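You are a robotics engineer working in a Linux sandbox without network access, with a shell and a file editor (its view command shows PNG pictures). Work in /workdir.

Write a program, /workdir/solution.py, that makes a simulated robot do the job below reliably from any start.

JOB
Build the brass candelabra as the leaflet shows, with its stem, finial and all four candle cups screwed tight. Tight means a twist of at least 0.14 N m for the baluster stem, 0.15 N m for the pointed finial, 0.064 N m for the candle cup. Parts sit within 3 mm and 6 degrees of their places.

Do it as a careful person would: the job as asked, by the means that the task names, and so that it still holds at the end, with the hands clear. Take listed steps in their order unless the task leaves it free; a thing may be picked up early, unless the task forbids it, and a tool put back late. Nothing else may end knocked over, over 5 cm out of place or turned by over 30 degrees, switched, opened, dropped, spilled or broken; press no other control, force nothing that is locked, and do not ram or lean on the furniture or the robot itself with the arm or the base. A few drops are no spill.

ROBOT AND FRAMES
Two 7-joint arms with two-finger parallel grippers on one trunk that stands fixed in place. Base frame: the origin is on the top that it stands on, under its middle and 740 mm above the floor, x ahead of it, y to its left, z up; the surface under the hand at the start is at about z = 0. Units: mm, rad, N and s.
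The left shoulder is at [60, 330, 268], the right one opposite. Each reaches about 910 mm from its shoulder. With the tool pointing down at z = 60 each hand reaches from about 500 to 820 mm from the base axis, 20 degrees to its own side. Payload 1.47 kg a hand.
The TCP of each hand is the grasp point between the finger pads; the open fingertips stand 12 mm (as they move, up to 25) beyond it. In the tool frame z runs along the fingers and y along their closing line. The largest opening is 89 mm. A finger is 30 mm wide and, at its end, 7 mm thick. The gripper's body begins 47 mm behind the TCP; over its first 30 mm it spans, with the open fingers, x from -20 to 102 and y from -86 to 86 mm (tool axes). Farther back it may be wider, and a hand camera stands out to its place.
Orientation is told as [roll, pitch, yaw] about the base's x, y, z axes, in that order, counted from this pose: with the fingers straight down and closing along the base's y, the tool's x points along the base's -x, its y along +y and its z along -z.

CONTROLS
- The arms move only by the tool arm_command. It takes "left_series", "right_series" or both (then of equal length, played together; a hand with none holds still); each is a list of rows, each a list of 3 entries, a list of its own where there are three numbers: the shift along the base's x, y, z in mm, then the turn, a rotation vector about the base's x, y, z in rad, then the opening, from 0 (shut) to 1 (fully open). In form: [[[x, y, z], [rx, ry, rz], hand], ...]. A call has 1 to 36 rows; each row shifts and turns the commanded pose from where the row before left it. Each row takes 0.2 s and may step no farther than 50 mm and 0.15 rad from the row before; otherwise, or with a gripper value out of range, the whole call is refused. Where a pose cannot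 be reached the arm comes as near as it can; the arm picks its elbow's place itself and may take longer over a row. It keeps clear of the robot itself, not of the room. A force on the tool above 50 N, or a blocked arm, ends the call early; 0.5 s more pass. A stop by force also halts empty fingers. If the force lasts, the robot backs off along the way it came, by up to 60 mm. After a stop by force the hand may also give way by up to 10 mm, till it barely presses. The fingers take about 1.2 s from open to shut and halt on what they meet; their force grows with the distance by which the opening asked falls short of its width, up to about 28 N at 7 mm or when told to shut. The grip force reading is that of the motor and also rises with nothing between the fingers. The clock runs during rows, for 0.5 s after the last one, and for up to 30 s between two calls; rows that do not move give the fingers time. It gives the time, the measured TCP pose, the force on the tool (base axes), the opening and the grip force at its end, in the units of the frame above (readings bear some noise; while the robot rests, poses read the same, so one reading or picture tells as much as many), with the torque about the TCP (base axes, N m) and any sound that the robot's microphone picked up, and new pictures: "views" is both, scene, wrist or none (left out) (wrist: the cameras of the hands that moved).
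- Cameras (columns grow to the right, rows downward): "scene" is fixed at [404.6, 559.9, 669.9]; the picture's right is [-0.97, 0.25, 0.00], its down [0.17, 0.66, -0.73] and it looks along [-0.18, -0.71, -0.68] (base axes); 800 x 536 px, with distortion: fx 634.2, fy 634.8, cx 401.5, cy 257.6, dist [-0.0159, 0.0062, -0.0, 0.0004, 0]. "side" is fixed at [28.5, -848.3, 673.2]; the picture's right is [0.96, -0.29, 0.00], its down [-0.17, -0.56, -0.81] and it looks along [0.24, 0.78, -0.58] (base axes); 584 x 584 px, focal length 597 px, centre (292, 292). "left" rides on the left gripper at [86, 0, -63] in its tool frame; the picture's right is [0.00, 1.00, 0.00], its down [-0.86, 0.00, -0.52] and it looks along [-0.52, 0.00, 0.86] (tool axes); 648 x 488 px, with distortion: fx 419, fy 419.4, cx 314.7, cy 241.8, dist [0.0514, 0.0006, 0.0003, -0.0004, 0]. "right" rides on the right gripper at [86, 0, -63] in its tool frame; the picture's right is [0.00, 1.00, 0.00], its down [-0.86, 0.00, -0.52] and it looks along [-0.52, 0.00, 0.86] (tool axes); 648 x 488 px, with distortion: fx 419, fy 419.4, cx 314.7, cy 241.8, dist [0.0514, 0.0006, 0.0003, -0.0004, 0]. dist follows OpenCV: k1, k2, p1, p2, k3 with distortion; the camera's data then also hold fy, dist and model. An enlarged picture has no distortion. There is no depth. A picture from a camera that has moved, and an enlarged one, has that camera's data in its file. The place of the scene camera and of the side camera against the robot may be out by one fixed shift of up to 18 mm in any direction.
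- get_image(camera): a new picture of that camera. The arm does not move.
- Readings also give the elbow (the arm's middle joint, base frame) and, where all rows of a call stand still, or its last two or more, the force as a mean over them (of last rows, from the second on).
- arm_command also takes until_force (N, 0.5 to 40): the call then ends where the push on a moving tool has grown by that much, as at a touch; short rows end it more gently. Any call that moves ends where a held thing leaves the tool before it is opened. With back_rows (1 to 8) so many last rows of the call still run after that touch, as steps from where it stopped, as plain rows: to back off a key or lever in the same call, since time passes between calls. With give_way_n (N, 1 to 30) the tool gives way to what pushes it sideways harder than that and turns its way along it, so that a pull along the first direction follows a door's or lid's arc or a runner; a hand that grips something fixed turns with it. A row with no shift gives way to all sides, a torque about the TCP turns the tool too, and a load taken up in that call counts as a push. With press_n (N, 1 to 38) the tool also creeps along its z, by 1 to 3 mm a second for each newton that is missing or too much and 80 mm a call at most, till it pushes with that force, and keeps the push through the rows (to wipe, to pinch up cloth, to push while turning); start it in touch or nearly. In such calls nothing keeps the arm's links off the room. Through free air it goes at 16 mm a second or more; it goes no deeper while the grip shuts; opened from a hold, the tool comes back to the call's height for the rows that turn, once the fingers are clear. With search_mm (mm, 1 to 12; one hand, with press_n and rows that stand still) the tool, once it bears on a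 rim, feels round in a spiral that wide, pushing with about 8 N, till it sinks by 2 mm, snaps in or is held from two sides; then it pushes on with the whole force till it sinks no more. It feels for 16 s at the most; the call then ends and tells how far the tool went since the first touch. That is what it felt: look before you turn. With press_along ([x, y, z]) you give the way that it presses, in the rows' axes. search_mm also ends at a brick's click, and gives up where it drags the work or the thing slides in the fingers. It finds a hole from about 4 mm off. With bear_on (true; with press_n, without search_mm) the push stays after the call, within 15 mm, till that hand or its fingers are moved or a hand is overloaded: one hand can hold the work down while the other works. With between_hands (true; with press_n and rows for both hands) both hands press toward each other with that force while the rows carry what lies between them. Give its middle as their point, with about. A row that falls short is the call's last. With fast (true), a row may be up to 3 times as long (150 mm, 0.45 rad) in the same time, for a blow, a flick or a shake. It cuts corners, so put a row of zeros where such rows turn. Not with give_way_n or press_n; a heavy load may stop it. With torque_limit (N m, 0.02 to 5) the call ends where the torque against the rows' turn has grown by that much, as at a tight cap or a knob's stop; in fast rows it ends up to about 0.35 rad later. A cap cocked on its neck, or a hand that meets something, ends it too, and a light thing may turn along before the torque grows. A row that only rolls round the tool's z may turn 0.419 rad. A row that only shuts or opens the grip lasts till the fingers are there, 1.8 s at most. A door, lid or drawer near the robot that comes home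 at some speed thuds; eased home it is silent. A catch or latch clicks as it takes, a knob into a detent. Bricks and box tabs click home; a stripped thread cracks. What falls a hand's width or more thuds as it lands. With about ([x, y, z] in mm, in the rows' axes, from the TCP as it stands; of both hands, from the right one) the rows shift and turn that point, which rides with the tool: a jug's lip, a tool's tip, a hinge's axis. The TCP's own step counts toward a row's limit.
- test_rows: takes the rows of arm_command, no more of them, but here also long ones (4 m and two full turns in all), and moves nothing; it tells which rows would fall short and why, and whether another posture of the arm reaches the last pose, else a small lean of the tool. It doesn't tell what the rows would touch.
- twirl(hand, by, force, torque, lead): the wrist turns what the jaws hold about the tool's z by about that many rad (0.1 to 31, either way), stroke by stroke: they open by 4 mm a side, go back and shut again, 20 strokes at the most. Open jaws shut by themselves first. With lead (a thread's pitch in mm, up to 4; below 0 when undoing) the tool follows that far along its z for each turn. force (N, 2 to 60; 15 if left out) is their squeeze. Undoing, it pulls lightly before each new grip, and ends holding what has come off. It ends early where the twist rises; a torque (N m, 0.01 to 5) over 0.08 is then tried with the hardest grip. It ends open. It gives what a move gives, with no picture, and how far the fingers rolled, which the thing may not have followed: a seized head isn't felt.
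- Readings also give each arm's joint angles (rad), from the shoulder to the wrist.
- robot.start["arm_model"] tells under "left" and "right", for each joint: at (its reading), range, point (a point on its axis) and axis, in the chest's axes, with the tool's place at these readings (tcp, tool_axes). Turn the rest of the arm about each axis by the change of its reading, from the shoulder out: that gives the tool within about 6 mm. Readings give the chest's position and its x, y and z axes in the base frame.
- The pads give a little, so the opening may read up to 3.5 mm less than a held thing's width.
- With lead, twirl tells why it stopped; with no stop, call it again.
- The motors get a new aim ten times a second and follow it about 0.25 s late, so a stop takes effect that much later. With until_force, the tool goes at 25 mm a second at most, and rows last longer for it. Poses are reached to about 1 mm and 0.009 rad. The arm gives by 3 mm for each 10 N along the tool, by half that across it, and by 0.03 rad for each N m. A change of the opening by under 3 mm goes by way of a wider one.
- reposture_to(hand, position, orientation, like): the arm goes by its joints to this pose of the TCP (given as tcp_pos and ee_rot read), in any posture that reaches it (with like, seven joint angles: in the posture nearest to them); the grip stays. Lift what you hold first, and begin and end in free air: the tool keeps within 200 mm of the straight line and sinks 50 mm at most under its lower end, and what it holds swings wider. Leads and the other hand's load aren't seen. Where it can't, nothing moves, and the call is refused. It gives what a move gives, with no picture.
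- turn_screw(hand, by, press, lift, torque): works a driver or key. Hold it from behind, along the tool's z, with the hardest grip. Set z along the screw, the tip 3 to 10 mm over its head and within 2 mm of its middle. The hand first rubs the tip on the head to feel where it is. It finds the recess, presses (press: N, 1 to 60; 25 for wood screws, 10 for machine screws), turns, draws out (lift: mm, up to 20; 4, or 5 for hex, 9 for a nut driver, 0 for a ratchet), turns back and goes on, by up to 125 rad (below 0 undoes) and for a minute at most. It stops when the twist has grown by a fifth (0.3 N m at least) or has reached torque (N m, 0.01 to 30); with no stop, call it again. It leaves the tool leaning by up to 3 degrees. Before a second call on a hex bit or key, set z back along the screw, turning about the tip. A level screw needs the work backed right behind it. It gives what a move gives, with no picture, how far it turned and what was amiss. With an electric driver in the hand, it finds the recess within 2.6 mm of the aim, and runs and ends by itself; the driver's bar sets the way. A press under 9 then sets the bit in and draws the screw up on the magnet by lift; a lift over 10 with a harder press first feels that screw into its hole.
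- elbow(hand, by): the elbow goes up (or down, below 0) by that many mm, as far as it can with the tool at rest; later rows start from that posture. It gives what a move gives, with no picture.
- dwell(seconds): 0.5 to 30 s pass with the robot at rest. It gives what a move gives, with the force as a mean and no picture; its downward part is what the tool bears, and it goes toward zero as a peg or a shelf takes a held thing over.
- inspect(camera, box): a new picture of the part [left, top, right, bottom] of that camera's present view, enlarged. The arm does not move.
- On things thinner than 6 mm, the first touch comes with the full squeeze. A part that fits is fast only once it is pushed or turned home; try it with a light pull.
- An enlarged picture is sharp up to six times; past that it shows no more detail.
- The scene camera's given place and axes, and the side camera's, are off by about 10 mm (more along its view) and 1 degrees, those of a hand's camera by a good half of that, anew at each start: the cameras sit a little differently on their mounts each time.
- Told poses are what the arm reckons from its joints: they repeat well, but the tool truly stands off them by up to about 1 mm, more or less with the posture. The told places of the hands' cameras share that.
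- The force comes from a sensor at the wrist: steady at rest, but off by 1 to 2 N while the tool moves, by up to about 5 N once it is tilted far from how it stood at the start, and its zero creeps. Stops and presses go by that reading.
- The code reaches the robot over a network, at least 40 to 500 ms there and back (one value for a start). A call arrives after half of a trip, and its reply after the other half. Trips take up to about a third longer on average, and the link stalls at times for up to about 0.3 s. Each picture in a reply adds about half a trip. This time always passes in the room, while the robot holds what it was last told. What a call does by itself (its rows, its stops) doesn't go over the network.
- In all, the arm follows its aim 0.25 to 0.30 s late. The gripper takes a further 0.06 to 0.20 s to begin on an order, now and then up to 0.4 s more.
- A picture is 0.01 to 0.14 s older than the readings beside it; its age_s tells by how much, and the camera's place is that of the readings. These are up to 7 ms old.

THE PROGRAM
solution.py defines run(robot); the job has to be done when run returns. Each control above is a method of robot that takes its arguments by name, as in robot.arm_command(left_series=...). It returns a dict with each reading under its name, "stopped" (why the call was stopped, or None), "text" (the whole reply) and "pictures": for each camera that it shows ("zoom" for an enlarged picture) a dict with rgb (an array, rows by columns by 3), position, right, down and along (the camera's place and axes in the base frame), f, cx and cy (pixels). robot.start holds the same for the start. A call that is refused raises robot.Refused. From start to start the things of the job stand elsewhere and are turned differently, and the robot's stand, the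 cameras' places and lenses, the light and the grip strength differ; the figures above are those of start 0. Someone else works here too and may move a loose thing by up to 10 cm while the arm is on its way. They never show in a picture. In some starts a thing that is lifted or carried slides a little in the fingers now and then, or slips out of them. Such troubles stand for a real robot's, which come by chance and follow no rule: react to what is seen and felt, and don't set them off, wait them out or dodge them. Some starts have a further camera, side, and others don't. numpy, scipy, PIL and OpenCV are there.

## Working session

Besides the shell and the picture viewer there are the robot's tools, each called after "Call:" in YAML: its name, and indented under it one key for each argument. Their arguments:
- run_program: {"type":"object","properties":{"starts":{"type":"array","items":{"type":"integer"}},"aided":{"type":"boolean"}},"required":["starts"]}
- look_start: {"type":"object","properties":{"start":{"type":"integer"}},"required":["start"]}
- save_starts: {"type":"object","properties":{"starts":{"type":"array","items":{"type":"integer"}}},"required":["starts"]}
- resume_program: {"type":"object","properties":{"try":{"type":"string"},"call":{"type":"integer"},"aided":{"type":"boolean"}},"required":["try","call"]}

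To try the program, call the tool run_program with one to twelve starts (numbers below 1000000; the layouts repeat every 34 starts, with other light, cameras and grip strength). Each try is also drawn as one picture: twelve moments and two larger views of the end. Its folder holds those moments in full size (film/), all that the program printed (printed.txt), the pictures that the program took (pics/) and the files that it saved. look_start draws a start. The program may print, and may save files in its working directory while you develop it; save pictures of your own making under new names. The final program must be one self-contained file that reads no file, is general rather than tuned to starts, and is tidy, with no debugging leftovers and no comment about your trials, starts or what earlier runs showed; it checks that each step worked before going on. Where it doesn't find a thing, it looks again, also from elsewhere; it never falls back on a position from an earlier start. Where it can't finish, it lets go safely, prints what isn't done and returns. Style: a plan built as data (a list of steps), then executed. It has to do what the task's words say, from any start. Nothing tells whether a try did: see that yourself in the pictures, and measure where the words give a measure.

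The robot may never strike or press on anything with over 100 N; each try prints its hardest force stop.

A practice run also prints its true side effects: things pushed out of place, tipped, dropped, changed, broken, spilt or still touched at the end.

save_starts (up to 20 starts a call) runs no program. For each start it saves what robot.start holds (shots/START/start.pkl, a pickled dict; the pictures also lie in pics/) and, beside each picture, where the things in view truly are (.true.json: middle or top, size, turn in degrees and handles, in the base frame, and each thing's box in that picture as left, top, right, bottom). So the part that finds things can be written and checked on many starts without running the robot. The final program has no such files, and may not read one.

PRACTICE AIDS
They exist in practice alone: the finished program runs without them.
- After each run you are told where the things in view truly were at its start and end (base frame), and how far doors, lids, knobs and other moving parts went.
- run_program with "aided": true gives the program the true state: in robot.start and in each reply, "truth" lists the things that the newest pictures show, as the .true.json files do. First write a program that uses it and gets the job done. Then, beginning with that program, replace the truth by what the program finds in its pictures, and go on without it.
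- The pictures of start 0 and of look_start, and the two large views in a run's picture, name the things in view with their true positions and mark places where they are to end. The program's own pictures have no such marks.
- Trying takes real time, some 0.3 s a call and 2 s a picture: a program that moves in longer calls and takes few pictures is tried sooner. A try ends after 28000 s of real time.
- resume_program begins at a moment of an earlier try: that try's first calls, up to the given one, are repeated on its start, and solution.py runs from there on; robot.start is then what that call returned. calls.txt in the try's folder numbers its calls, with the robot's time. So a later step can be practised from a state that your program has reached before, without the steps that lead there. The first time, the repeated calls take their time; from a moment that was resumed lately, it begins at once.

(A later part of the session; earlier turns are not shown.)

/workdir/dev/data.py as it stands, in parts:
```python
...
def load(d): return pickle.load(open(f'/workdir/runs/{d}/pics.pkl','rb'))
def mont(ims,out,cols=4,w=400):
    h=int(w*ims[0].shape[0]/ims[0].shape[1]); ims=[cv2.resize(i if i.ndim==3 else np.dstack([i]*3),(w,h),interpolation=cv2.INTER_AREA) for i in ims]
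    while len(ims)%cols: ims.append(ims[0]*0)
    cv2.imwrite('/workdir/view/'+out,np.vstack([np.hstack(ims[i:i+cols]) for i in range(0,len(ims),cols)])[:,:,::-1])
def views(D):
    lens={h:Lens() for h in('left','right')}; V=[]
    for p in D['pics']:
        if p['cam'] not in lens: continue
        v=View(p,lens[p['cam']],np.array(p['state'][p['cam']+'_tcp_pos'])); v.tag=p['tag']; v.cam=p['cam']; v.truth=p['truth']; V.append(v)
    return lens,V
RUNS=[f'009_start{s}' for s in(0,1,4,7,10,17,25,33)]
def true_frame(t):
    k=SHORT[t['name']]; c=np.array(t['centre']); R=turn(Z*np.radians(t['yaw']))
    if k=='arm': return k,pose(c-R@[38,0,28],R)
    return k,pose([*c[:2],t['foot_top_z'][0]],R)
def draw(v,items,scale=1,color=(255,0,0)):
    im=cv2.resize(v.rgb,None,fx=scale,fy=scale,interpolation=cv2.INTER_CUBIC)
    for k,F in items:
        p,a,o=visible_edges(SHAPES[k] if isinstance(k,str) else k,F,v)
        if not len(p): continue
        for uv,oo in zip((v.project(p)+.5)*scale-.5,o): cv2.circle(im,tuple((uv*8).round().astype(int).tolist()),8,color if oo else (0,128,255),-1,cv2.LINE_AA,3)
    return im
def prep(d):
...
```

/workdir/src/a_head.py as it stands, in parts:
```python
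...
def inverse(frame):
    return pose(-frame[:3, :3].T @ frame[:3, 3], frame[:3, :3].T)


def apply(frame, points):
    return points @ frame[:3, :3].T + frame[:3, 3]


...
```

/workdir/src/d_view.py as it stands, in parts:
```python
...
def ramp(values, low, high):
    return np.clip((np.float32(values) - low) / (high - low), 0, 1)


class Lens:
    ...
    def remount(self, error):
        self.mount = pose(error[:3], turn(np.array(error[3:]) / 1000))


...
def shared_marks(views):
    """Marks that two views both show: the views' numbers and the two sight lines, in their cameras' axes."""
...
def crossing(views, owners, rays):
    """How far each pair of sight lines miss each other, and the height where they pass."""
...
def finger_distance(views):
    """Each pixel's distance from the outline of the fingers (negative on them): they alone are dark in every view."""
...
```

```bash
cd /workdir; cat src/c_kin.py src/d_view.py src/e_fit.py
```

```text
# ---------------------------------------------------------------- kinematics

class Chain:
    """Forward and inverse kinematics of one arm, for many poses at once."""

    def __init__(self, start, side):
        model, chest = start["arm_model"][side], np.array(start["chest position"])
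        self.at, self.limits = np.array(model["at"]), np.array(model["range"]).T
        self.points, self.axes = np.array(model["point"]) + chest, unit(np.array(model["axis"]))
        self.tool = pose(np.array(model["tcp"]) + chest, nearest_rotation(np.array(model["tool_axes"]).T))
        self.cross = np.array([np.cross(np.eye(3), axis) for axis in self.axes])
        self.shoulder = self.points[0]

    def forward(self, joints):
        """Tool poses, and the point and axis of every joint."""
        count = len(joints)
        rotation, origin = np.tile(np.eye(3), (count, 1, 1)), np.zeros((count, 3))
        points, axes = np.empty((count, 7, 3)), np.empty((count, 7, 3))
        for i, cross in enumerate(self.cross):
            points[:, i], axes[:, i] = rotation @ self.points[i] + origin, rotation @ self.axes[i]
            by = (joints[:, i] - self.at[i])[:, None, None]
            rotation = rotation @ (np.eye(3) + np.sin(by) * cross + (1 - np.cos(by)) * (cross @ cross))
            origin = points[:, i] - rotation @ self.points[i]
        frames = np.tile(np.eye(4), (count, 1, 1))
        frames[:, :3, :3], frames[:, :3, 3] = rotation, origin
        return frames @ self.tool, points, axes

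    def solve(self, frames, seeds, steps=25, elbow_free=False):
        """Newton's method from the seeds; gives the joints and whether each pose was reached."""
        joints = np.array(seeds, float)
        for _ in range(steps):
            tools, points, axes = self.forward(joints)
            error = np.c_[(frames[:, :3, 3] - tools[:, :3, 3]) / 300,
                          rotation_vector(frames[:, :3, :3] @ tools[:, :3, :3].transpose(0, 2, 1))]
            jacobian = np.concatenate([np.cross(axes, tools[:, None, :3, 3] - points) / 300, axes], 2)
            jacobian[:, 2] *= elbow_free
            normal = jacobian.transpose(0, 2, 1) @ jacobian + 2e-4 * np.eye(6)
            change = (jacobian @ np.linalg.solve(normal, error[..., None]))[..., 0]
            joints += change / np.maximum(1, np.abs(change).max(1, keepdims=True) / 0.5)
            joints[:, 0::2] = (joints[:, 0::2] + np.pi) % (2 * np.pi) - np.pi
        inside = ((joints > self.limits[0] + 0.06) & (joints < self.limits[1] - 0.06)).all(1)
        return joints, inside & (np.abs(error).max(1) < 2e-3)

    def strain(self, joints):
        """How awkward postures are: the plain one has the elbow up and the wrist unturned."""
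        margin = np.minimum(joints - self.limits[0], self.limits[1] - joints)
        return (0.6 * np.abs(joints[:, 2]) + 0.5 * np.abs(joints[:, 4])
                + 4 * np.maximum(0, 0.35 - margin).sum(1) + 2 * np.maximum(0, joints[:, 3] - 2.6))

    def postures(self, frame):
        """The postures that reach a tool pose, the least awkward first."""
        heading = self.axes[0, 2] * bearing(frame[:3, 3] - 220 * frame[:3, 2] - self.shoulder)
        seeds = np.array([[heading - 0.7 * elbow, 0, elbow, 1.3, wrist, bend, 0]
                          for elbow in (0, -0.5, 0.5, -1.1, 1.1)
                          for wrist, bend in ((0, 1.2), (1.5, 1.0), (-1.5, 1.0), (3, -1.0))])
        tools, _, axes = self.forward(seeds)
        across = np.cross(tools[:, :3, 0], frame[:3, 0])
        seeds[:, 6] = np.arctan2((across * axes[:, 6]).sum(1), tools[:, :3, 0] @ frame[:3, 0])
        joints, reached = self.solve(np.tile(frame, (len(seeds), 1, 1)), seeds)
        joints = joints[reached]
        joints = joints[np.unique(joints.round(1), axis=0, return_index=True)[1]]
        return joints[np.argsort(self.strain(joints))]

    def links(self, joints):
        """Centres of balls that fill the arm's links, for each posture."""
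        _, points, axes = self.forward(joints)
        forearm = axes[:, 4] * np.sign(((points[:, 3] - points[:, 4]) * axes[:, 4]).sum(1))[:, None]
        corners = [points[:, 1], points[:, 2], points[:, 3], points[:, 4] + 260 * forearm, points[:, 4], points[:, 6]]
        return np.stack([a + share * (b - a) for (a, b), count in zip(itertools.pairwise(corners), (5, 1, 2, 5, 2))
                         for share in np.arange(1, count + 1) / count], 1)


# ---------------------------------------------------------------- pictures

CAMERA_ON_TOOL = pose((86, 0, -63), nearest_rotation(np.array([[0, 1, 0], [-0.8564, 0, -0.5163], [-0.5163, 0, 0.8564]]).T))


def ramp(values, low, high):
    return np.clip((np.float32(values) - low) / (high - low), 0, 1)


class Lens:
    """What is learnt about a hand camera: how it really sits on its mount, and its colour cast."""

    def __init__(self):
        self.mount = np.eye(4)
        self.offsets = []
        self.table_tint = np.zeros(2)

    def remount(self, error):
        self.mount = pose(error[:3], turn(np.array(error[3:]) / 1000))


class View:
    """An undistorted picture, with the pose of the tool that took it."""

    def __init__(self, picture, lens, tcp):
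        self.lens = lens
        self.focal = np.array([picture["f"], picture.get("fy", picture["f"])])
        self.centre = np.array([picture["cx"], picture["cy"]])
        self.rgb = np.ascontiguousarray(picture["rgb"])
        if "dist" in picture:
            matrix = np.r_[np.c_[np.diag(self.focal), self.centre], [Z]]
            maps = cv2.initUndistortRectifyMap(matrix, np.array(picture["dist"], float), None, matrix,
                                               self.rgb.shape[1::-1], cv2.CV_32FC1)
            self.rgb = cv2.remap(self.rgb, *maps, cv2.INTER_LINEAR, borderMode=cv2.BORDER_REPLICATE)
        self.size = np.array(self.rgb.shape[1::-1])
        axes = nearest_rotation(np.array([picture["right"], picture["down"], picture["along"]]).T)
        tool = pose(picture["position"], axes) @ inverse(CAMERA_ON_TOOL)
        lens.offsets.append(tcp - tool[:3, 3])
        self.tool = shifted(tool, np.mean(lens.offsets, 0))

    @property
    def camera(self):
        return self.tool @ CAMERA_ON_TOOL @ self.lens.mount

    def project(self, points):
        local = apply(inverse(self.camera).astype(points.dtype), points)
        return (local[..., :2] / np.maximum(local[..., 2:], 1) * self.focal + self.centre).astype(np.float32)

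    def sample(self, image, points):
        pixels = self.project(points)
        return cv2.remap(image, pixels.reshape(len(points), -1, 2), None, cv2.INTER_LINEAR).reshape(*points.shape[:-1], -1)

    def sees(self, points):
        pixels = self.project(points)
        return ((pixels > 10) & (pixels < self.size - 11)).all(-1)

    def hues(self):
        """Redness and yellowness of every pixel, relative to the table's."""
        logs = np.log(cv2.GaussianBlur(self.rgb.astype(np.float32), (0, 0), 0.8) + 6)
        return logs[..., :2] - logs[..., 1:] - np.float32(self.lens.table_tint)

    def brass(self):
        """How much each pixel looks like brass, glare included (0 to 1)."""
        red, yellow = self.hues().transpose(2, 0, 1)
        hue = ramp(yellow - 0.55 * np.maximum(red, 0), 0.03, 0.14) * ramp(self.rgb[..., 1], 22, 42)
        return np.maximum(hue, ramp(self.rgb[..., 0], 235, 250))

    def rays(self, pixels):
        return np.c_[(pixels - self.centre) / self.focal, np.ones(len(pixels))]

    def pixels_per_mm(self, point):
        return self.focal[0] / length(point - self.camera[:3, 3])


def shared_marks(views):
    """Marks that two views both show: the views' numbers and the two sight lines, in their cameras' axes."""
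    sift, matcher = cv2.SIFT_create(1000, contrastThreshold=0.008, enable_precise_upscale=True), cv2.BFMatcher()
    features = []
    for view in views:
        grey = np.uint8(255 * np.sqrt(cv2.cvtColor(view.rgb, cv2.COLOR_RGB2GRAY) / 255))
        spots, descriptors = sift.detectAndCompute(grey, None)
        features.append((unit(view.rays(cv2.KeyPoint_convert(spots))), descriptors))
    owners, rays = [], []
    for i, j in itertools.combinations(range(len(views)), 2):
        matches = sorted((best.distance / second.distance, best.queryIdx, best.trainIdx)
                         for best, second in matcher.knnMatch(features[i][1], features[j][1], k=2))
        for ratio, first, second in matches[:60]:
            if ratio < 0.75:
                owners.append((i, j))
                rays.append((features[i][0][first], features[j][0][second]))
    return np.array(owners), np.array(rays)


def crossing(views, owners, rays):
    """How far each pair of sight lines miss each other, and the height where they pass."""
    cameras = np.array([view.camera for view in views])[owners]
    origins, lines = cameras[..., :3, 3], (cameras[..., :3, :3] @ rays[..., None])[..., 0]
    base, normal = origins[:, 1] - origins[:, 0], np.cross(lines[:, 0], lines[:, 1])
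    reach = (np.cross(base, lines[:, 1]) * normal).sum(1) / (normal ** 2).sum(1)
    return (base * unit(normal)).sum(1) * 400 / np.maximum(reach, 100), origins[:, 0, 2] + reach * lines[:, 0, 2]


def finger_distance(views):
    """Each pixel's distance from the outline of the fingers (negative on them): they alone are dark in every view."""
    grey = np.mean([np.sqrt(cv2.cvtColor(view.rgb, cv2.COLOR_RGB2GRAY) / 255) for view in views], 0)
    lower = grey[len(grey) * 3 // 4:]
    dark = grey < (np.quantile(lower, 0.15) + np.quantile(lower, 0.8)) / 2
    labels = ndimage.label(ndimage.binary_opening(dark, iterations=2))[0]
    dark = np.isin(labels, 1 + np.argsort(np.bincount(labels.ravel())[1:])[-2:])
    return np.where(dark, 0.5 - ndimage.distance_transform_edt(dark), ndimage.distance_transform_edt(~dark) - 0.5)


def learn_table_tint(lens, views):
    """The commonest hue in the views is the table's."""
    hues = np.concatenate([view.hues()[::6, ::6].reshape(-1, 2) for view in views])
    greenish = hues[hues[:, 0] < np.quantile(hues[:, 0], 0.5)]
    lens.table_tint = lens.table_tint + np.median(greenish, 0)


# ---------------------------------------------------------------- fitting a shape to the edges in pictures

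def visible_edges(shape, frame, view, screens=np.zeros((0, 3))):
    """Points on the edges that the view shows, the direction across each, and which of them are outlines."""
    eye = apply(inverse(frame), view.camera[:3, 3])
    middle, along, left, right = shape.edges.transpose(1, 0, 2)
    sight = unit(eye - middle)
    facing = np.c_[(left * sight).sum(1), (right * sight).sum(1)]
    outline = facing[:, 0] * facing[:, 1] < 0
    shown = outline | (shape.sharp & (facing > 0).all(1))
    middle, along, sight, outward = middle[shown], along[shown], sight[shown], (left + right)[shown]
    across = np.where(shape.sharp[shown, None], np.cross(along, sight), outward - sight * (outward * sight).sum(1)[:, None])
    across = unit(across) * np.where((across * outward).sum(1) < 0, -1, 1)[:, None]
    points = apply(frame, middle)

    cell = 1.6 * view.pixels_per_mm(frame[:3, 3])
    everything = np.concatenate([points, apply(frame, shape.points - 1.7 * shape.normals), screens])
    cells = np.clip(view.project(everything), 0, view.size) // cell @ [1, view.size[0] // cell + 1]
    cells, depth = cells.astype(int), np.linalg.norm(everything - view.camera[:3, 3], axis=1)
    nearest, count = np.full(cells.max() + 1, np.inf), len(points)
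    np.minimum.at(nearest, cells[count:], depth[count:])
    keep = np.flatnonzero((depth[:count] < nearest[cells[:count]] + 4) & view.sees(points))
    keep = keep[np.unique((middle[keep] // 1.5).astype(int), axis=0, return_index=True)[1]]
    return points[keep], across[keep] @ frame[:3, :3].T, outline[shown][keep]


def edge_marks(view, image, points, across, outline, reach):
    """The strongest changes met across each edge point: how far off they are (mm), and how strong (0 to 1)."""
    step = max(1 / view.pixels_per_mm(points[0]), reach / 30)
    offsets = np.arange(-int(reach / step) - 4, int(reach / step) + 5) * step
    sideways = np.cross(across, unit(points - view.camera[:3, 3]))
    lines = points[:, None] + offsets[:, None] * across[:, None]
    profile = np.mean([view.sample(image, lines + shift * sideways[:, None]) for shift in (-0.5, -0.17, 0.17, 0.5)], 0)
    slope = np.linalg.norm(ndimage.gaussian_filter1d(profile[..., :3], 1.0, axis=1, order=1), axis=2)
    drop = np.roll(profile[..., 3], 3, 1) - np.roll(profile[..., 3], -3, 1)
    drop = np.where(outline[:, None], np.maximum(drop, 0), np.maximum(np.abs(drop), 0.25))
    before, after = np.roll(slope, 1, 1), np.roll(slope, -1, 1)
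    strength = (slope > before) * (slope >= after) * slope ** 2 / (slope ** 2 + 0.012 ** 2) * (0.15 + 0.85 * drop)
    strength[:, :3] = strength[:, -3:] = 0
    place = offsets + step * (after - before) / (2 * np.maximum(2 * slope - before - after, 1e-9))
    best = np.argsort(-strength, axis=1)[:, :4]
    return np.take_along_axis(place, best, 1), np.take_along_axis(strength, best, 1)


def edge_image(view):
    return np.dstack([np.sqrt(view.rgb / np.float32(255)), view.brass()])


def fit(shape, frame, views, slack, axes=np.eye(3), reach=(5, 2, 1), play=0.3, screens=np.zeros((0, 3))):
    """Moves a shape onto its edges in the views; gives its pose and the share of its edges that were found.

    slack: how far it may shift along (mm) and turn about (degrees) the axes; play: how far a view may be off (mm).
    """
    images = [edge_image(view) for view in views]
    stiffness = 1 / np.r_[slack[:3], np.radians(slack[3:]), np.full(2 * len(views), play)] ** 2
    moved, support = np.zeros(len(stiffness)), 0.0
    for width in reach:
        centre, rows, marks = apply(frame, shape.middle), [], []
        for k, (view, image) in enumerate(zip(views, images)):
            points, across, outline = visible_edges(shape, frame, view, screens)
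            if len(points) > 10:
                row = np.zeros((len(points), len(stiffness)))
                row[:, :6] = np.c_[across @ axes, np.cross(points - centre, across) @ axes]
                row[:, 6 + 2 * k:8 + 2 * k] = across @ view.camera[:3, :2]
                rows.append(row)
                marks.append(edge_marks(view, image, points, across, outline, width + play))
        if not rows:
            return frame, 0.0
        rows, (places, strengths) = np.concatenate(rows), np.concatenate(marks, 1)
        change = np.r_[np.zeros(6), moved[6:]]
        moved[6:] = 0
        for blur in np.geomspace(width / 2, max(width / 5, play * 0.7), 12):
            pull = strengths * np.exp(-0.5 * ((places - (rows @ change)[:, None]) / blur) ** 2)
            weight = pull / (pull.sum(1, keepdims=True) + 0.3) / (3 * blur) ** 2
            normal = rows.T @ (rows * weight.sum(1, keepdims=True)) + np.diag(stiffness)
            change = np.linalg.solve(normal, rows.T @ (weight * places).sum(1) - stiffness * moved)
        moved += change
        frame = shifted(turned(frame, axes @ change[3:6], centre), axes @ change[:3])
        support = float(pull.max(1).mean())
    return frame, support
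```

```bash
cd /workdir; cat dev/lib.py dev/ex2.py dev/data.py dev/truth.py dev/calfit.py; cat /tmp/t.py
```

```text
import glob,os,sys,pickle,time
for _f in sorted(glob.glob('/workdir/src/*.py')): exec(compile(open(_f).read(),_f,'exec'))
np.set_printoptions(precision=2,suppress=True,linewidth=170)
exec(open('/workdir/dev/lib.py').read())
class Ex2:
    def __init__(s,robot):
        s.r=robot; s.last=robot.start; s.ch={h:Chain(robot.start,h) for h in('left','right')}
        s.aim={h:s.pose(h) for h in s.ch}; s.g={h:1. for h in s.ch}; s.pics=[]; s.t0=time.time(); s.log=open('log.txt','w')
    def pose(s,h): return pose(s.last[h+'_tcp_pos'],Rotation.from_euler('xyz',s.last[h+'_ee_rot']).as_matrix()@TOOL_DOWN)
    def say(s,*a): print(*a,file=s.log,flush=True)
    def show(s,h,tag=''):
        r=s.last
        s.say(f"[{time.time()-s.t0:.0f}] {h[0]} {tag} t={r['t']} p={r[h+'_tcp_pos']} r={r[h+'_ee_rot']} F={r[h+'_force']} T={r[h+'_wrist_torque']} gap={r[h+'_finger_gap']} q={r[h+'_joint angles']}",
          [l for l in r['text'].split('\n') if not l.startswith(('left','right','chest','t:'))])
    def mk(s,h,F,g=None,step=45,rot=.14):
        A=s.aim[h]; d=F[:3,3]-A[:3,3]; w=rotation_vector(F[:3,:3]@A[:3,:3].T)
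        if length(d)<.01 and length(np.cross(w,A[:3,2]))<1e-3: rot=.4
        n=int(max(length(d)/step,length(w)/rot))+1
        return [[(d/n).tolist(),(w/n).tolist(),s.g[h] if g is None else g]]*n
    def rows(s,h,rows,tag='',**k):
        s.last=s.r.arm_command(**{h+'_series':rows},**k)
        if s.last['stopped'] or 'press_n' in k or 'give_way_n' in k: s.aim[h]=s.pose(h)
        else:
            for d,w,g in rows: s.aim[h]=pose(s.aim[h][:3,3]+d,turn(w)@s.aim[h][:3,:3])
        s.g[h]=rows[-1][2]; s.show(h,tag); return s.last
    def go(s,h,F,g=None,step=45,still=0,tag='go',**k):
        rows=s.mk(h,F,g,step); rows=rows+[[[0,0,0],[0,0,0],rows[0][2]]]*still
        for i in range(0,len(rows),36):
            s.rows(h,rows[i:i+36],tag,**k)
            if s.last['stopped']: break
        return s.last
    def by(s,h,d,**k): return s.go(h,shifted(s.aim[h],np.array(d,float)),**k)
    def grip(s,h,g): return s.rows(h,[[[0,0,0],[0,0,0],g]],'grip')
    def test(s,h,F,tag=''):
        t=s.r.test_rows(**{h+'_series':s.mk(h,F,step=25)[:36]})['text']; s.say('  TEST',h,tag,F[:3,3].round(),t); return 'every row' in t
    def rep(s,h,F,q=None,still=0):
        if q is None:
            Q=s.ch[h].postures(F)
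            if not len(Q): s.say('no ik',h,F[:3,3]); return False
            q=Q[0]
        try: s.last=s.r.reposture_to(hand=h,position=F[:3,3].tolist(),orientation=Rotation.from_matrix(F[:3,:3]@TOOL_DOWN).as_euler('xyz').tolist(),like=list(map(float,q)))
        except s.r.Refused as e: s.say('REFUSED',h,F[:3,3].round(),q,e); return False
        s.aim[h]=F.copy(); s.show(h,f'rep {q}')
        if still: s.go(h,F,still=still-1)
        return True
    def pic(s,h,tag='',at=None,size=None):
        box=None
        if at is not None:
            if h in s.ch:
                T=s.pose(h); c=apply(T,np.array([86,0,-63.])); A=T[:3,:3]@np.array([[0,1,0],[-.8564,0,-.5163],[-.5163,0,.8564]]).T; P=dict(f=419,cx=320,cy=244); W,H=648,488
            else:
                P=s.r.start['pictures'][h]; c=P['position']; A=np.array([P['right'],P['down'],P['along']]).T; H,W=P['rgb'].shape[:2]
            x=A.T@(np.array(at)-c); u=P['f']*x[0]/x[2]+P['cx']; v=P['f']*x[1]/x[2]+P['cy']; r=P['f']*size/2/x[2]
            box=[int(max(0,u-r*4/3)),int(max(0,v-r)),int(min(W,u+r*4/3)),int(min(H,v+r))]
        r=s.r.get_image(camera=h) if box is None else s.r.inspect(camera=h,box=box)
        P=list(r['pictures'].values())[0]
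        s.pics.append(dict(P,cam=h,tag=tag,box=box,state={k:v for k,v in s.last.items() if k not in('pictures','text','truth')},truth=r.get('truth')))
        return P
    def save(s): pickle.dump(dict(pics=s.pics,start={k:v for k,v in s.r.start.items() if k!='pictures'}),open('pics.pkl','wb'))
exec(open('/workdir/dev/lib.py').read())
sys.path.insert(0,'/workdir/dev')
from truth import SHORT
def load(d): return pickle.load(open(f'/workdir/runs/{d}/pics.pkl','rb'))
def mont(ims,out,cols=4,w=400):
    h=int(w*ims[0].shape[0]/ims[0].shape[1]); ims=[cv2.resize(i if i.ndim==3 else np.dstack([i]*3),(w,h),interpolation=cv2.INTER_AREA) for i in ims]
    while len(ims)%cols: ims.append(ims[0]*0)
    cv2.imwrite('/workdir/view/'+out,np.vstack([np.hstack(ims[i:i+cols]) for i in range(0,len(ims),cols)])[:,:,::-1])
def views(D):
    lens={h:Lens() for h in('left','right')}; V=[]
    for p in D['pics']:
        if p['cam'] not in lens: continue
        v=View(p,lens[p['cam']],np.array(p['state'][p['cam']+'_tcp_pos'])); v.tag=p['tag']; v.cam=p['cam']; v.truth=p['truth']; V.append(v)
    return lens,V
RUNS=[f'009_start{s}' for s in(0,1,4,7,10,17,25,33)]
def true_frame(t):
    k=SHORT[t['name']]; c=np.array(t['centre']); R=turn(Z*np.radians(t['yaw']))
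    if k=='arm': return k,pose(c-R@[38,0,28],R)
    return k,pose([*c[:2],t['foot_top_z'][0]],R)
def draw(v,items,scale=1,color=(255,0,0)):
    im=cv2.resize(v.rgb,None,fx=scale,fy=scale,interpolation=cv2.INTER_CUBIC)
    for k,F in items:
        p,a,o=visible_edges(SHAPES[k] if isinstance(k,str) else k,F,v)
        if not len(p): continue
        for uv,oo in zip((v.project(p)+.5)*scale-.5,o): cv2.circle(im,tuple((uv*8).round().astype(int).tolist()),8,color if oo else (0,128,255),-1,cv2.LINE_AA,3)
    return im
def prep(d):
    D=load(d); lens,V=views(D); f=f'/workdir/runs/{d}/cal.pkl'
    C=pickle.load(open(f,'rb')) if os.path.exists(f) else {}
    for h in lens:
        W=[v for v in V if v.cam==h and v.tag=='survey']; learn_table_tint(lens[h],W)
        if h not in C: C[h]=calibrate(lens[h],W)
        lens[h].remount(C[h])
    pickle.dump(C,open(f,'wb'))
    from truth import things
    T=things(int(d.split('start')[1])%34)
    G=[]
    for v in V:
        if v.tag=='survey': continue
        if not G or G[-1][0].tag!=v.tag or len(G[-1])==4: G.append([])
        G[-1].append(v)
    G=[(min([t for t in T if t['name']==g[0].tag],key=lambda t:length((t['centre']-g[0].tool[:3,3])[:2])),g) for g in G]
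    return lens,V,T,G,C
import json,glob,numpy as np
def things(s):
    out=[]
    for f in sorted(glob.glob(f'/workdir/shots/{s}/pics/*.true.json')):
        for t in json.load(open(f))['things']:
            if not any(o['name']==t['name'] and o['centre']==t['centre'] for o in out): out.append(t)
    return out
SHORT={'candelabra foot':'foot','arm hub':'hub','scroll arm':'arm','drip pan':'pan','baluster stem':'stem','pointed finial':'finial','candle cup':'cup'}
exec(open('/workdir/dev/data.py').read())
def marks_px(k,F,g,width=1.2):
    out=[]
    for v in g:
        p,a,o=visible_edges(SHAPES[k],F,v); pl,st=edge_marks(v,edge_image(v),p,a,o,width)
        w=st*np.exp(-.5*(pl/.6)**2); i=w.argmax(1); r=np.arange(len(p)); ok=w[r,i]>.3
        p,a,pl=p[ok],a[ok],pl[r,i][ok]; uv=v.project(p+a*pl[:,None]).astype(float); n=unit(v.project(p+a*(pl[:,None]+.5))-uv)
        out.append((v,p,uv,n/v.pixels_per_mm(F[:3,3])))
    return out
def proj(v,p):
    l=apply(inverse(v.camera),p); return l[:,:2]/l[:,2:]*v.focal+v.centre
OUT=[]
for d in RUNS:
    D=load(d); lens,V=views(D)
    from truth import things
    T=things(int(d.split('start')[1]))
    for h in lens:
        W=[v for v in V if v.cam==h and v.tag=='survey']; learn_table_tint(lens[h],W); O,R=shared_marks(W)
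        m,z=crossing(W,O,R); k=(abs(m)<25)&(z>-40)&(z<250); O,R=O[k],R[k]
        def sift(e): lens[h].remount(e); return crossing(W,O,R)[0]
        e=np.zeros(6)
        for sc in(5,1): e=least_squares(lambda e:np.r_[sift(e),.1*e,10*CAMERA_ON_TOOL[2,:3]@e[:3]],e,loss='cauchy',f_scale=sc).x
        G=[]; 
        for v in V:
            if v.tag=='survey' or v.cam!=h: continue
            if not G or G[-1][0].tag!=v.tag or len(G[-1])==4: G.append([])
            G[-1].append(v)
        G=[(min([t for t in T if t['name']==g[0].tag],key=lambda t:length((t['centre']-g[0].tool[:3,3])[:2])),g) for g in G]
        G=[(*true_frame(t),g) for t,g in G if t['tilt']<3 and t['foot_top_z'][0]<1]
        if not [k for k,_,_ in G if k not in('arm','hub')]: continue
        for it in range(3):
            lens[h].remount(e); M=[]; dz=[]
            for k,F,g in G:
                F2,s=fit(SHAPES[k],F,g,(3,3,10 if it==0 else .3,.3,.3,3),reach=(8,5,2,1) if it==0 else (2,1),play=1 if it==0 else .4)
                if k!='hub': dz.append(F2[2,3]-F[2,3]*(k!='arm'))
                if k!='arm': M.append((marks_px(k,F2,g),F2[2,3]))
            if it==0: e[:3]+=np.median(dz)*CAMERA_ON_TOOL[2,:3]; continue
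            def res(x):
                r=[sift(x[:6])*.5]
                for i,(ms,z) in enumerate(M):
                    for v,p,uv,n in ms: r.append(((proj(v,p+[x[6+2*i],x[7+2*i],-z])-uv)*n).sum(1)*1.5)
                return np.concatenate(r)
            x=least_squares(res,np.r_[e,np.zeros(2*len(M))],loss='cauchy',f_scale=.4).x; e=x[:6]
        r=res(x); print(d,h,e,len(O),np.median(abs(r[:len(O)])).round(2)*2,np.median(abs(r[len(O):])).round(2)/1.5,[k for k,_,_ in G],flush=True)
        OUT.append(dict(d=d,h=h,e=e,O=O,R=R,sdf=finger_distance(W).astype(np.float32),gap=D['pics'][5]['state'][h+'_finger_gap']))
pickle.dump(OUT,open('/workdir/dev/cal16.pkl','wb'))
exec(open('/workdir/dev/data.py').read())
OUT=pickle.load(open('/workdir/dev/cal16.pkl','rb'))
def lines(f):
    x0,y0,z0,x1,y1,z1=f; t=np.linspace(0,1,12)[:,None]; L=[]
    for a,b in(((12,y0,z0),(-11,y0,z0)),((-x0,y0,7),(-x0,y0,-4)),((x1,47.5,z1),(x1,50,z1)),((x1,y1,10),(x1,y1,3))): L.append(a+t*(np.array(b)-a))
    L=np.array(L); return np.array([L,L*[1,-1,1]])
def res(f,o,e=None):
    e=o['e'] if e is None else e
    l=apply(inverse(CAMERA_ON_TOOL@pose(e[:3],turn(e[3:]/1000))),lines(f)); uv=l[...,:2]/l[...,2:]*[419,419.4]+[314.7,241.8]
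    return ndimage.map_coordinates(o['sdf'],[uv[...,1],uv[...,0]],order=1,mode='nearest')
f0=np.array([15,44.5,11,16,52,12.])
for o in OUT: 
    P=load(o['d'])['pics']; p=[p for p in P if p['cam']==o['h']][0]; o['K']=(p['f'],p['fy'],p['cx'],p['cy'])
def res(f,o,e=None):
    e=o['e'] if e is None else e
    l=apply(inverse(CAMERA_ON_TOOL@pose(e[:3],turn(e[3:]/1000))),lines(f)); uv=l[...,:2]/l[...,2:]*o['K'][:2]+o['K'][2:]
    return ndimage.map_coordinates(o['sdf'],[uv[...,1],uv[...,0]],order=1,mode='nearest')
f=least_squares(lambda f:np.r_[np.concatenate([res(f,o).ravel() for o in OUT]),(f-f0)*[.1,3,.1,3,.1,.1]],f0,loss='soft_l1').x; print(f)
for o in OUT:
    r=res(f,o); t=least_squares(lambda t:res(f,o,o['e']+np.r_[t,0,0,0]).ravel(),np.zeros(3)); print(o['gap'],np.round(o['K']),r.mean(2).ravel(),t.x,t.fun.std().round(2))
```

```bash
cd /workdir; cat > /tmp/v.py <<'E'
exec(open('/workdir/dev/data.py').read())
D=load('009_start10'); lens,V=views(D)
W=[v for v in V if v.tag=='survey']
mont([v.rgb for v in W[:16]],'a.png',4,400)
print([ (v.cam,v.tag) for v in V if v.tag!='survey'][::4])
E
python /tmp/v.py; cat runs/009_start10/solution.py 2>/dev/null | head -50; ls runs/009_start10
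```

```text
[('left', 'arm hub'), ('left', 'baluster stem'), ('left', 'pointed finial'), ('left', 'candle cup'), ('left', 'scroll arm'), ('left', 'scroll arm'), ('right', 'drip pan')]
exec(open('/workdir/dev/ex2.py').read())
def run(robot):
    e=Ex2(robot); S={'left':1,'right':-1}; T=robot.start['truth']
    az=lambda h,p:bearing(np.array(p)-e.ch[h].shoulder[:len(p)])
    park=lambda h:e.rep(h,tool_down([250,620*S[h],380],az(h,[250,620*S[h]])+np.pi))
    def orbit(h,p,tag,**k):
        if not e.rep(h,tool_down(p,az(h,p)+np.pi/4),still=1): return
        for i in range(4):
            if i: e.go(h,turned(e.aim[h],Z*np.pi/2,e.aim[h][:3,3]),still=2)
            e.pic(h,tag,**k)
    try:
        for h in S: e.go(h,tool_down([400,S[h]*max(250,S[h]*e.aim[h][1,3]),350],0)) if h=='left' else None
        park('right')
        want=[]
        for n in('foot','hub','stem','finial','cup','pan','scroll'):
            c=[t for t in T if n in t['name']]; c.sort(key=lambda t:-t['tilt']); want+=c[:2 if n=='scroll' else 1]
        for h in S:
            for p in((230,120),(480,120),(500,400),(300,430)): orbit(h,[p[0],p[1]*S[h],320],'survey')
            for t in want:
                c=np.array(t['centre']); d={k:length((c-e.ch[k].shoulder)[:2]) for k in S}
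                if min(S,key=lambda k:abs(d[k]-420))!=h: continue
                z=230 if c[0]>450 or 'stem' in t['name'] or length(c[:2])<170 or min(d.values())<200 else 190
                if e.rep(h,tool_down([*c[:2],300],az(h,c)+np.pi/4)):
                    orbit(h,[*c[:2],z],t['name'],at=c,size=max(t['size'])+40); e.by(h,[0,0,300-z])
            park(h)
    finally: e.save()
cal.pkl
calls.txt
film
film.png
log.txt
pics
pics.pkl
printed.txt
solution.py
```

View /workdir/view/a.png

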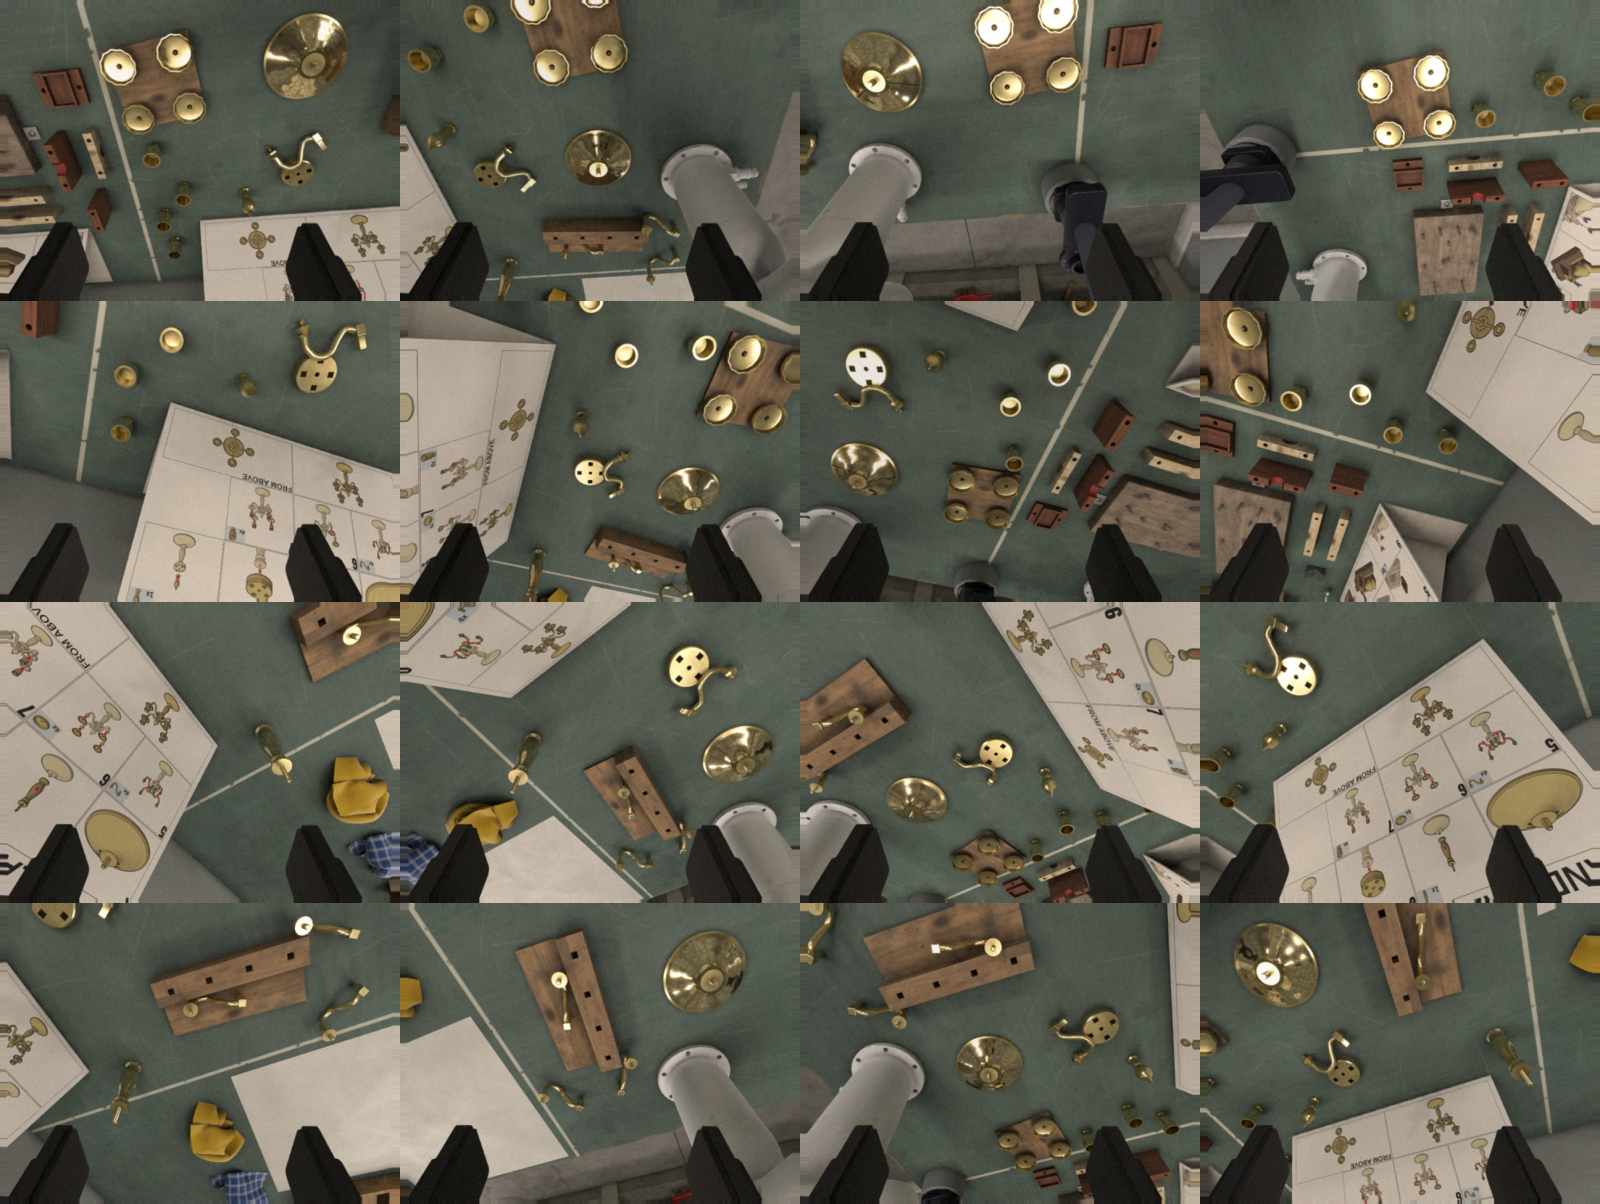

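```bash
cd /workdir; python /tmp/t.py; cat > /tmp/v.py <<'E'
exec(open('/workdir/dev/data.py').read())
ims=[]
for d in RUNS:
    D=load(d); lens,V=views(D)
    for h in lens:
        W=[v for v in V if v.tag=='survey' and v.cam==h]
        g=np.mean([np.sqrt(v.rgb.mean(2)/255) for v in W],0); s=finger_distance(W)
        im=np.dstack([np.uint8(np.clip(g*350,0,255))]*3); im[np.abs(s)<1]=(255,0,0); ims.append(im[290:])
mont(ims,'a.png',4,400)
E
python /tmp/v.py
```

```text
[12.28 42.86 10.32 15.9  50.44 10.5 ]
88.9 [419. 419. 315. 242.] [ 2.39  1.48  0.91 -2.03  1.64  0.72  0.97 -1.18] [-0.13  0.07  1.21] 0.25
88.9 [419. 419. 315. 242.] [-7.37 -3.52 -1.62  4.04 -4.06 -1.03 -2.48  2.08] [ 0.22  0.21 -2.38] 0.37
88.7 [419. 419. 315. 242.] [ 0.03  0.13  0.16  0.79 -0.07  0.16  0.1  -0.23] [ 0.04 -0.03 -0.03] 0.31
88.7 [419. 419. 315. 242.] [ 1.58 -8.6  -0.01 -1.58  1.77 -9.97  0.68 -1.11] [-0.05 -0.28 -1.04] 5.2
88.7 [419. 419. 315. 242.] [-4.57 -2.12 -0.94  4.18 -3.02 -0.47 -1.61  1.37] [ 0.32  0.19 -2.19] 0.32
88.8 [419. 419. 315. 242.] [ 5.14  2.13  2.54 -2.64  4.45  1.52  2.63 -1.66] [-0.07 -0.16  2.55] 0.32
88.8 [419. 419. 315. 242.] [ 2.08  1.5   0.75 -0.66  1.49  0.47  0.86 -0.58] [-0.12 -0.05  1.1 ] 0.38
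89.0 [419. 419. 315. 242.] [-0.77 -1.22  1.05  2.12 -0.23 -0.64  0.35  1.33] [ 0.11 -0.37 -0.65] 0.45
88.8 [419. 419. 315. 242.] [ 1.09  1.96 -2.32 -2.88  1.61  2.44 -2.8  -3.18] [0.07 0.83 1.14] 0.33
88.8 [419. 419. 315. 242.] [-1.43 -0.34 -0.95  1.16 -0.21  0.57 -0.57  0.45] [ 0.14  0.1  -0.56] 0.36
88.7 [419. 419. 315. 242.] [-1.28  0.07 -3.25 -3.07  2.77  4.   -4.3  -4.61] [0.55 1.05 0.85] 0.59
88.7 [419. 419. 315. 242.] [-3.45 -5.41  1.2   4.58 -2.1  -3.11 -0.02  2.13] [ 0.24 -0.46 -1.77] 1.58
88.8 [419. 419. 315. 242.] [ 1.89  0.99  0.72 -1.44  2.11  1.06  0.64 -1.06] [-0.01  0.08  0.88] 0.52
88.8 [419. 419. 315. 242.] [-5.39 -3.11  0.03  5.03 -2.75 -0.95 -0.92  2.23] [ 0.34 -0.1  -2.67] 0.32
```

View /workdir/view/a.png

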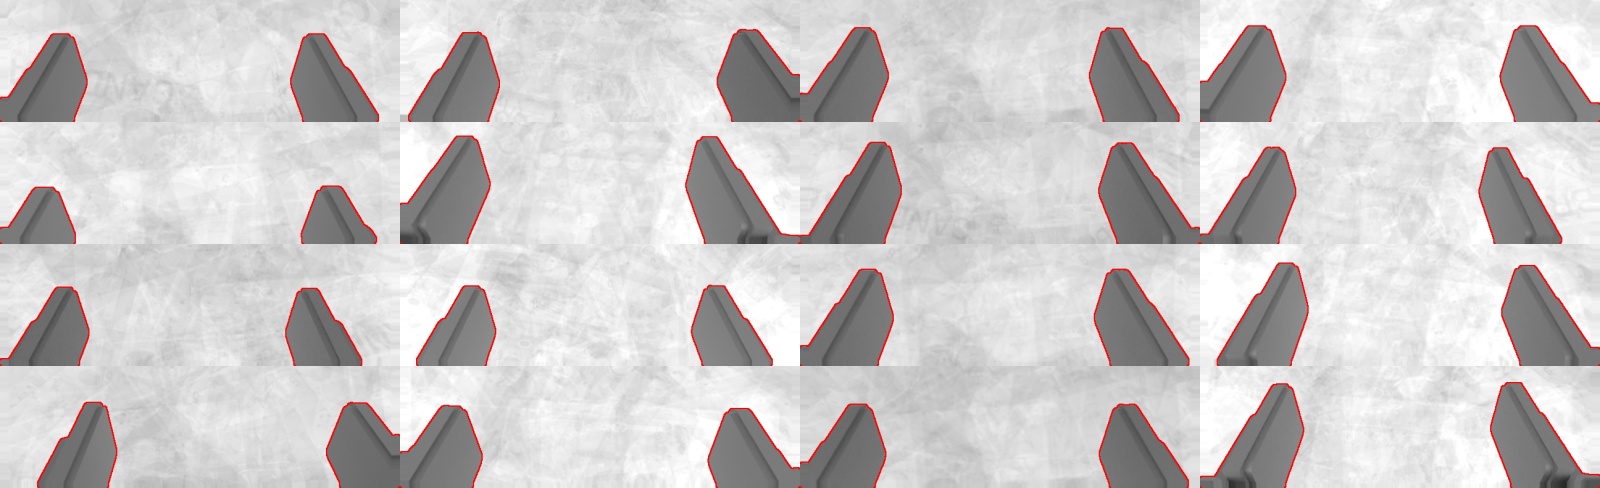

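```bash
cd /workdir; python - <<'E'
s=open('src/d_view.py').read()
s=s.replace('''def learn_table_tint(lens, views):''','''def finger_outline():
    """Points on the edges that outline the open fingers, in the tool's frame."""
    edges = (((12, 42.9, 10.3), (-11, 42.9, 10.3)), ((-12.3, 42.9, 7), (-12.3, 42.9, -4)),
             ((15.9, 47.5, 10.5), (15.9, 50, 10.5)), ((15.9, 50.4, 10), (15.9, 50.4, 3)))
    points = np.concatenate([np.linspace(start, end, 8) for start, end in edges])
    return np.concatenate([points, points * [1, -1, 1]])


def calibrate(lens, views):
    """Finds how the camera sits: sight lines to one mark have to meet, and the fingers have to be where it sees them."""
    owners, rays = shared_marks(views)
    distance, fingers = finger_distance(views), apply(views[0].tool, finger_outline())

    def misfit(error):
        lens.remount(error)
        local = apply(inverse(views[0].camera), fingers)
        pixels = local[:, :2] / local[:, 2:] * views[0].focal + views[0].centre
        off = ndimage.map_coordinates(distance, pixels.T[::-1], order=1, mode="nearest")
        off *= ramp((views[0].size - pixels).min(1), 2, 12)
        return np.r_[off, crossing(views, owners, rays)[0], 0.05 * error]

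    error = np.zeros(6)
    for loss, scale in (("soft_l1", 5), ("cauchy", 2), ("cauchy", 0.8)):
        miss, height = crossing(views, owners, rays)
        likely = (np.abs(miss) < 5 * scale + 5) & (height > -40) & (height < 250)
        owners, rays = owners[likely], rays[likely]
        error = least_squares(misfit, error, loss=loss, f_scale=scale).x
        lens.remount(error)
    return error


def learn_table_tint(lens, views):''')
open('src/d_view.py','w').write(s)
E
rm runs/009_*/cal.pkl
cat > /tmp/v.py <<'E'
exec(open('/workdir/dev/data.py').read())
OUT=pickle.load(open('/workdir/dev/cal16.pkl','rb'))
for d in RUNS:
    t0=time.time(); lens,V,T,G,C=prep(d)
    for h in lens:
        o=[o for o in OUT if o['d']==d and o['h']==h]
        out=[]
        for t,g in G:
            if g[0].cam!=h or t['tilt']>3: continue
            k,F=true_frame(t)
            F2,s=fit(SHAPES[k],F,g,(3,3,3,.3,.3,3)); out.append(f"{k}{(F2-F)[:3,3].round(1)}")
        print(d[4:],h,C[h].round(1),(C[h]-o[0]['e']).round(1) if o else '',*out)
E
time python /tmp/v.py
```

```text
start0 left [ 0.9 -0.6  2.7  9.8 11.4 -3. ] [-0.1 -0.1  0.8 -0.6  0.2 -0.2] foot[ 0.2 -0.5 -0.7] stem[ 0.4  0.7 -1.3] finial[ 1.3 -0.3 -1. ]
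start0 right [-5.7  1.3 10.5  1.5  5.6  7.3] [ 0.4 -0.1 -2.5 -2.3 -0.8  0.2] hub[-0.6 -0.4  2.3] cup[-0.2 -0.4  0.6]
start1 left [ 2.6  0.9  1.6  5.1 -1.5 -2.3]  pan[-1.9  1.4  5.6] arm[-0.2 -0.2 -0.1]
start1 right [ 1.4  2.8  8.7  0.6 -5.7  1.3] [ 0.  -0.4 -0.2 -2.7  0.   0. ] foot[0.4 0.2 0.1] hub[ 0.9 -0.4  2.5] stem[ 0.8 -0.1 -0.9] finial[ 0.3 -0.7 -0.7]
start4 left [ 1.7 -8.4 13.1  9.   7.6 -0.5] [ 0.4 -0.3  0.1 -2.2 -1.  -0.1] foot[0.4 0.3 0.4] stem[ 0.3  0.3 -0.9] finial[-0.5  0.3 -0.6] pan[0.2 0.8 1.6]
start4 right [ 3.3  6.1 -1.4 10.4 -3.5 -3.3] [ 0.5 -0.2 -2.4 -2.6 -1.2  0.1] hub[-0.4  0.3  2. ] cup[0.4 0.3 0.7]
start7 left [-1.9  2.5 -0.5 -1.8 -3.7 -2.2] [ 0.1 -0.1  2.   2.  -0.1 -0.1] stem[-0.2  0.2 -1.3] cup[-0.7  0.2  0.8]
start7 right [ 3.2 -0.7 -9.2  3.6  1.2 -2.5] [-0.  -0.4  0.7 -1.6  0.1 -0.1] foot[-0.2 -0.4 -0.9] hub[-0.5  0.6  1.6] arm[-1.3 -0.5 -0.4]
start10 left [ 2.3 -6.4 -1.  -0.5  5.6 -4.6] [ 0.3 -0.8 -1.1 -2.4 -0.6  0.2] hub[-0.   0.3  1.2] stem[ 0.1  0.5 -1.9] finial[ 0.3 -0.4 -1.5] cup[-0.2  0.5 -0.1] arm[-0.2 -0.6 -0.7]
start10 right [-1.9 -5.  -2.1  8.  16.  -2.7]  pan[-0.4 -0.4  1.3]
start17 left [-1.   1.7  1.5  3.7 10.2 -2.4] [ 0.2  1.   0.7  2.5 -0.5  0. ] foot[-0.1  0.6 -0.6] finial[ 0.2  0.9 -0.5] pan[-0.8  0.2  3.4]
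start17 right [ -4.4   1.4  -2.6 -10.6  -5.4 -10.4] [ 0.1 -0.3 -1.1 -1.7 -0.3  0.1] hub[0.4 0.2 2.4] stem[ 0.5  0.7 -0.7] cup[1.1 0.  1.4] arm[ 0.1  0.4 -0.4]
start25 left [-11.   -0.8   6.    9.6  -0.8  -0.5] [ 0.7  1.2  0.4  2.8 -1.4 -0.4] foot[ 0.3 -0.  -0.4] arm[-0.4 -0.8 -0.2]
start25 right [ 0.5 -1.2 14.4 -2.1 -9.2 -5.9] [ 0.3 -0.8 -1.4 -4.2 -0.5 -0.1] hub[ 0.3 -0.9  2. ] stem[ 1.1  0.4 -1.4] finial[ 0.3 -0.3 -0.5] pan[ 0.  -0.8  1.5]
start33 left [ 0.5 -0.6  7.8 13.1  2.2 -1.6] [ 0.  -0.   0.8 -0.5  0.1 -0.2] foot[ 0.2  0.4 -0.7] stem[-0.   0.  -0.8]
start33 right [-1.3  3.1 -6.4  1.7  3.3  6.7] [ 0.4 -0.6 -2.8 -4.3 -0.8  0.1] hub[-0.1 -0.1  2.4] finial[ 0.6  0.3 -1.1] cup[0.2 0.5 0.5] arm[-0.4 -0.7 -0.7]
real	1m5.838s
user	1m4.846s
sys	0m3.747s
```

```bash
cd /workdir; cat > /tmp/v.py <<'E'
exec(open('/workdir/dev/data.py').read())
ims=[]
for d,k0 in (('009_start0','hub'),('009_start4','hub'),('009_start4','pan'),('009_start25','pan')):
    lens,V,T,G,C=prep(d)
    for t,g in G:
        k,F=true_frame(t)
        if k!=k0: continue
        print(t)
        for v in g[:2]: ims.append(draw(v,[(k,F)],1)[40:-40,120:-120])
mont(ims,'a.png',4,408)
E
python /tmp/v.py
```

```text
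{'name': 'arm hub', 'centre': [110.0, 70.0, 9.0], 'size': [55.0, 55.0, 18.0], 'yaw': -174.0, 'tilt': 0, 'foot_top_z': [0.0, 18.0]}
{'name': 'arm hub', 'centre': [222.0, 11.0, 9.0], 'size': [55.0, 55.0, 18.0], 'yaw': -20.0, 'tilt': 0, 'foot_top_z': [0.0, 18.0]}
{'name': 'drip pan', 'centre': [270.0, -125.0, 21.0], 'size': [48.0, 48.0, 10.0], 'yaw': -97.0, 'tilt': 0, 'foot_top_z': [16.0, 26.0]}
{'name': 'drip pan', 'centre': [273.0, -285.0, 21.0], 'size': [48.0, 48.0, 10.0], 'yaw': -80.0, 'tilt': 0, 'foot_top_z': [16.0, 26.0]}
```

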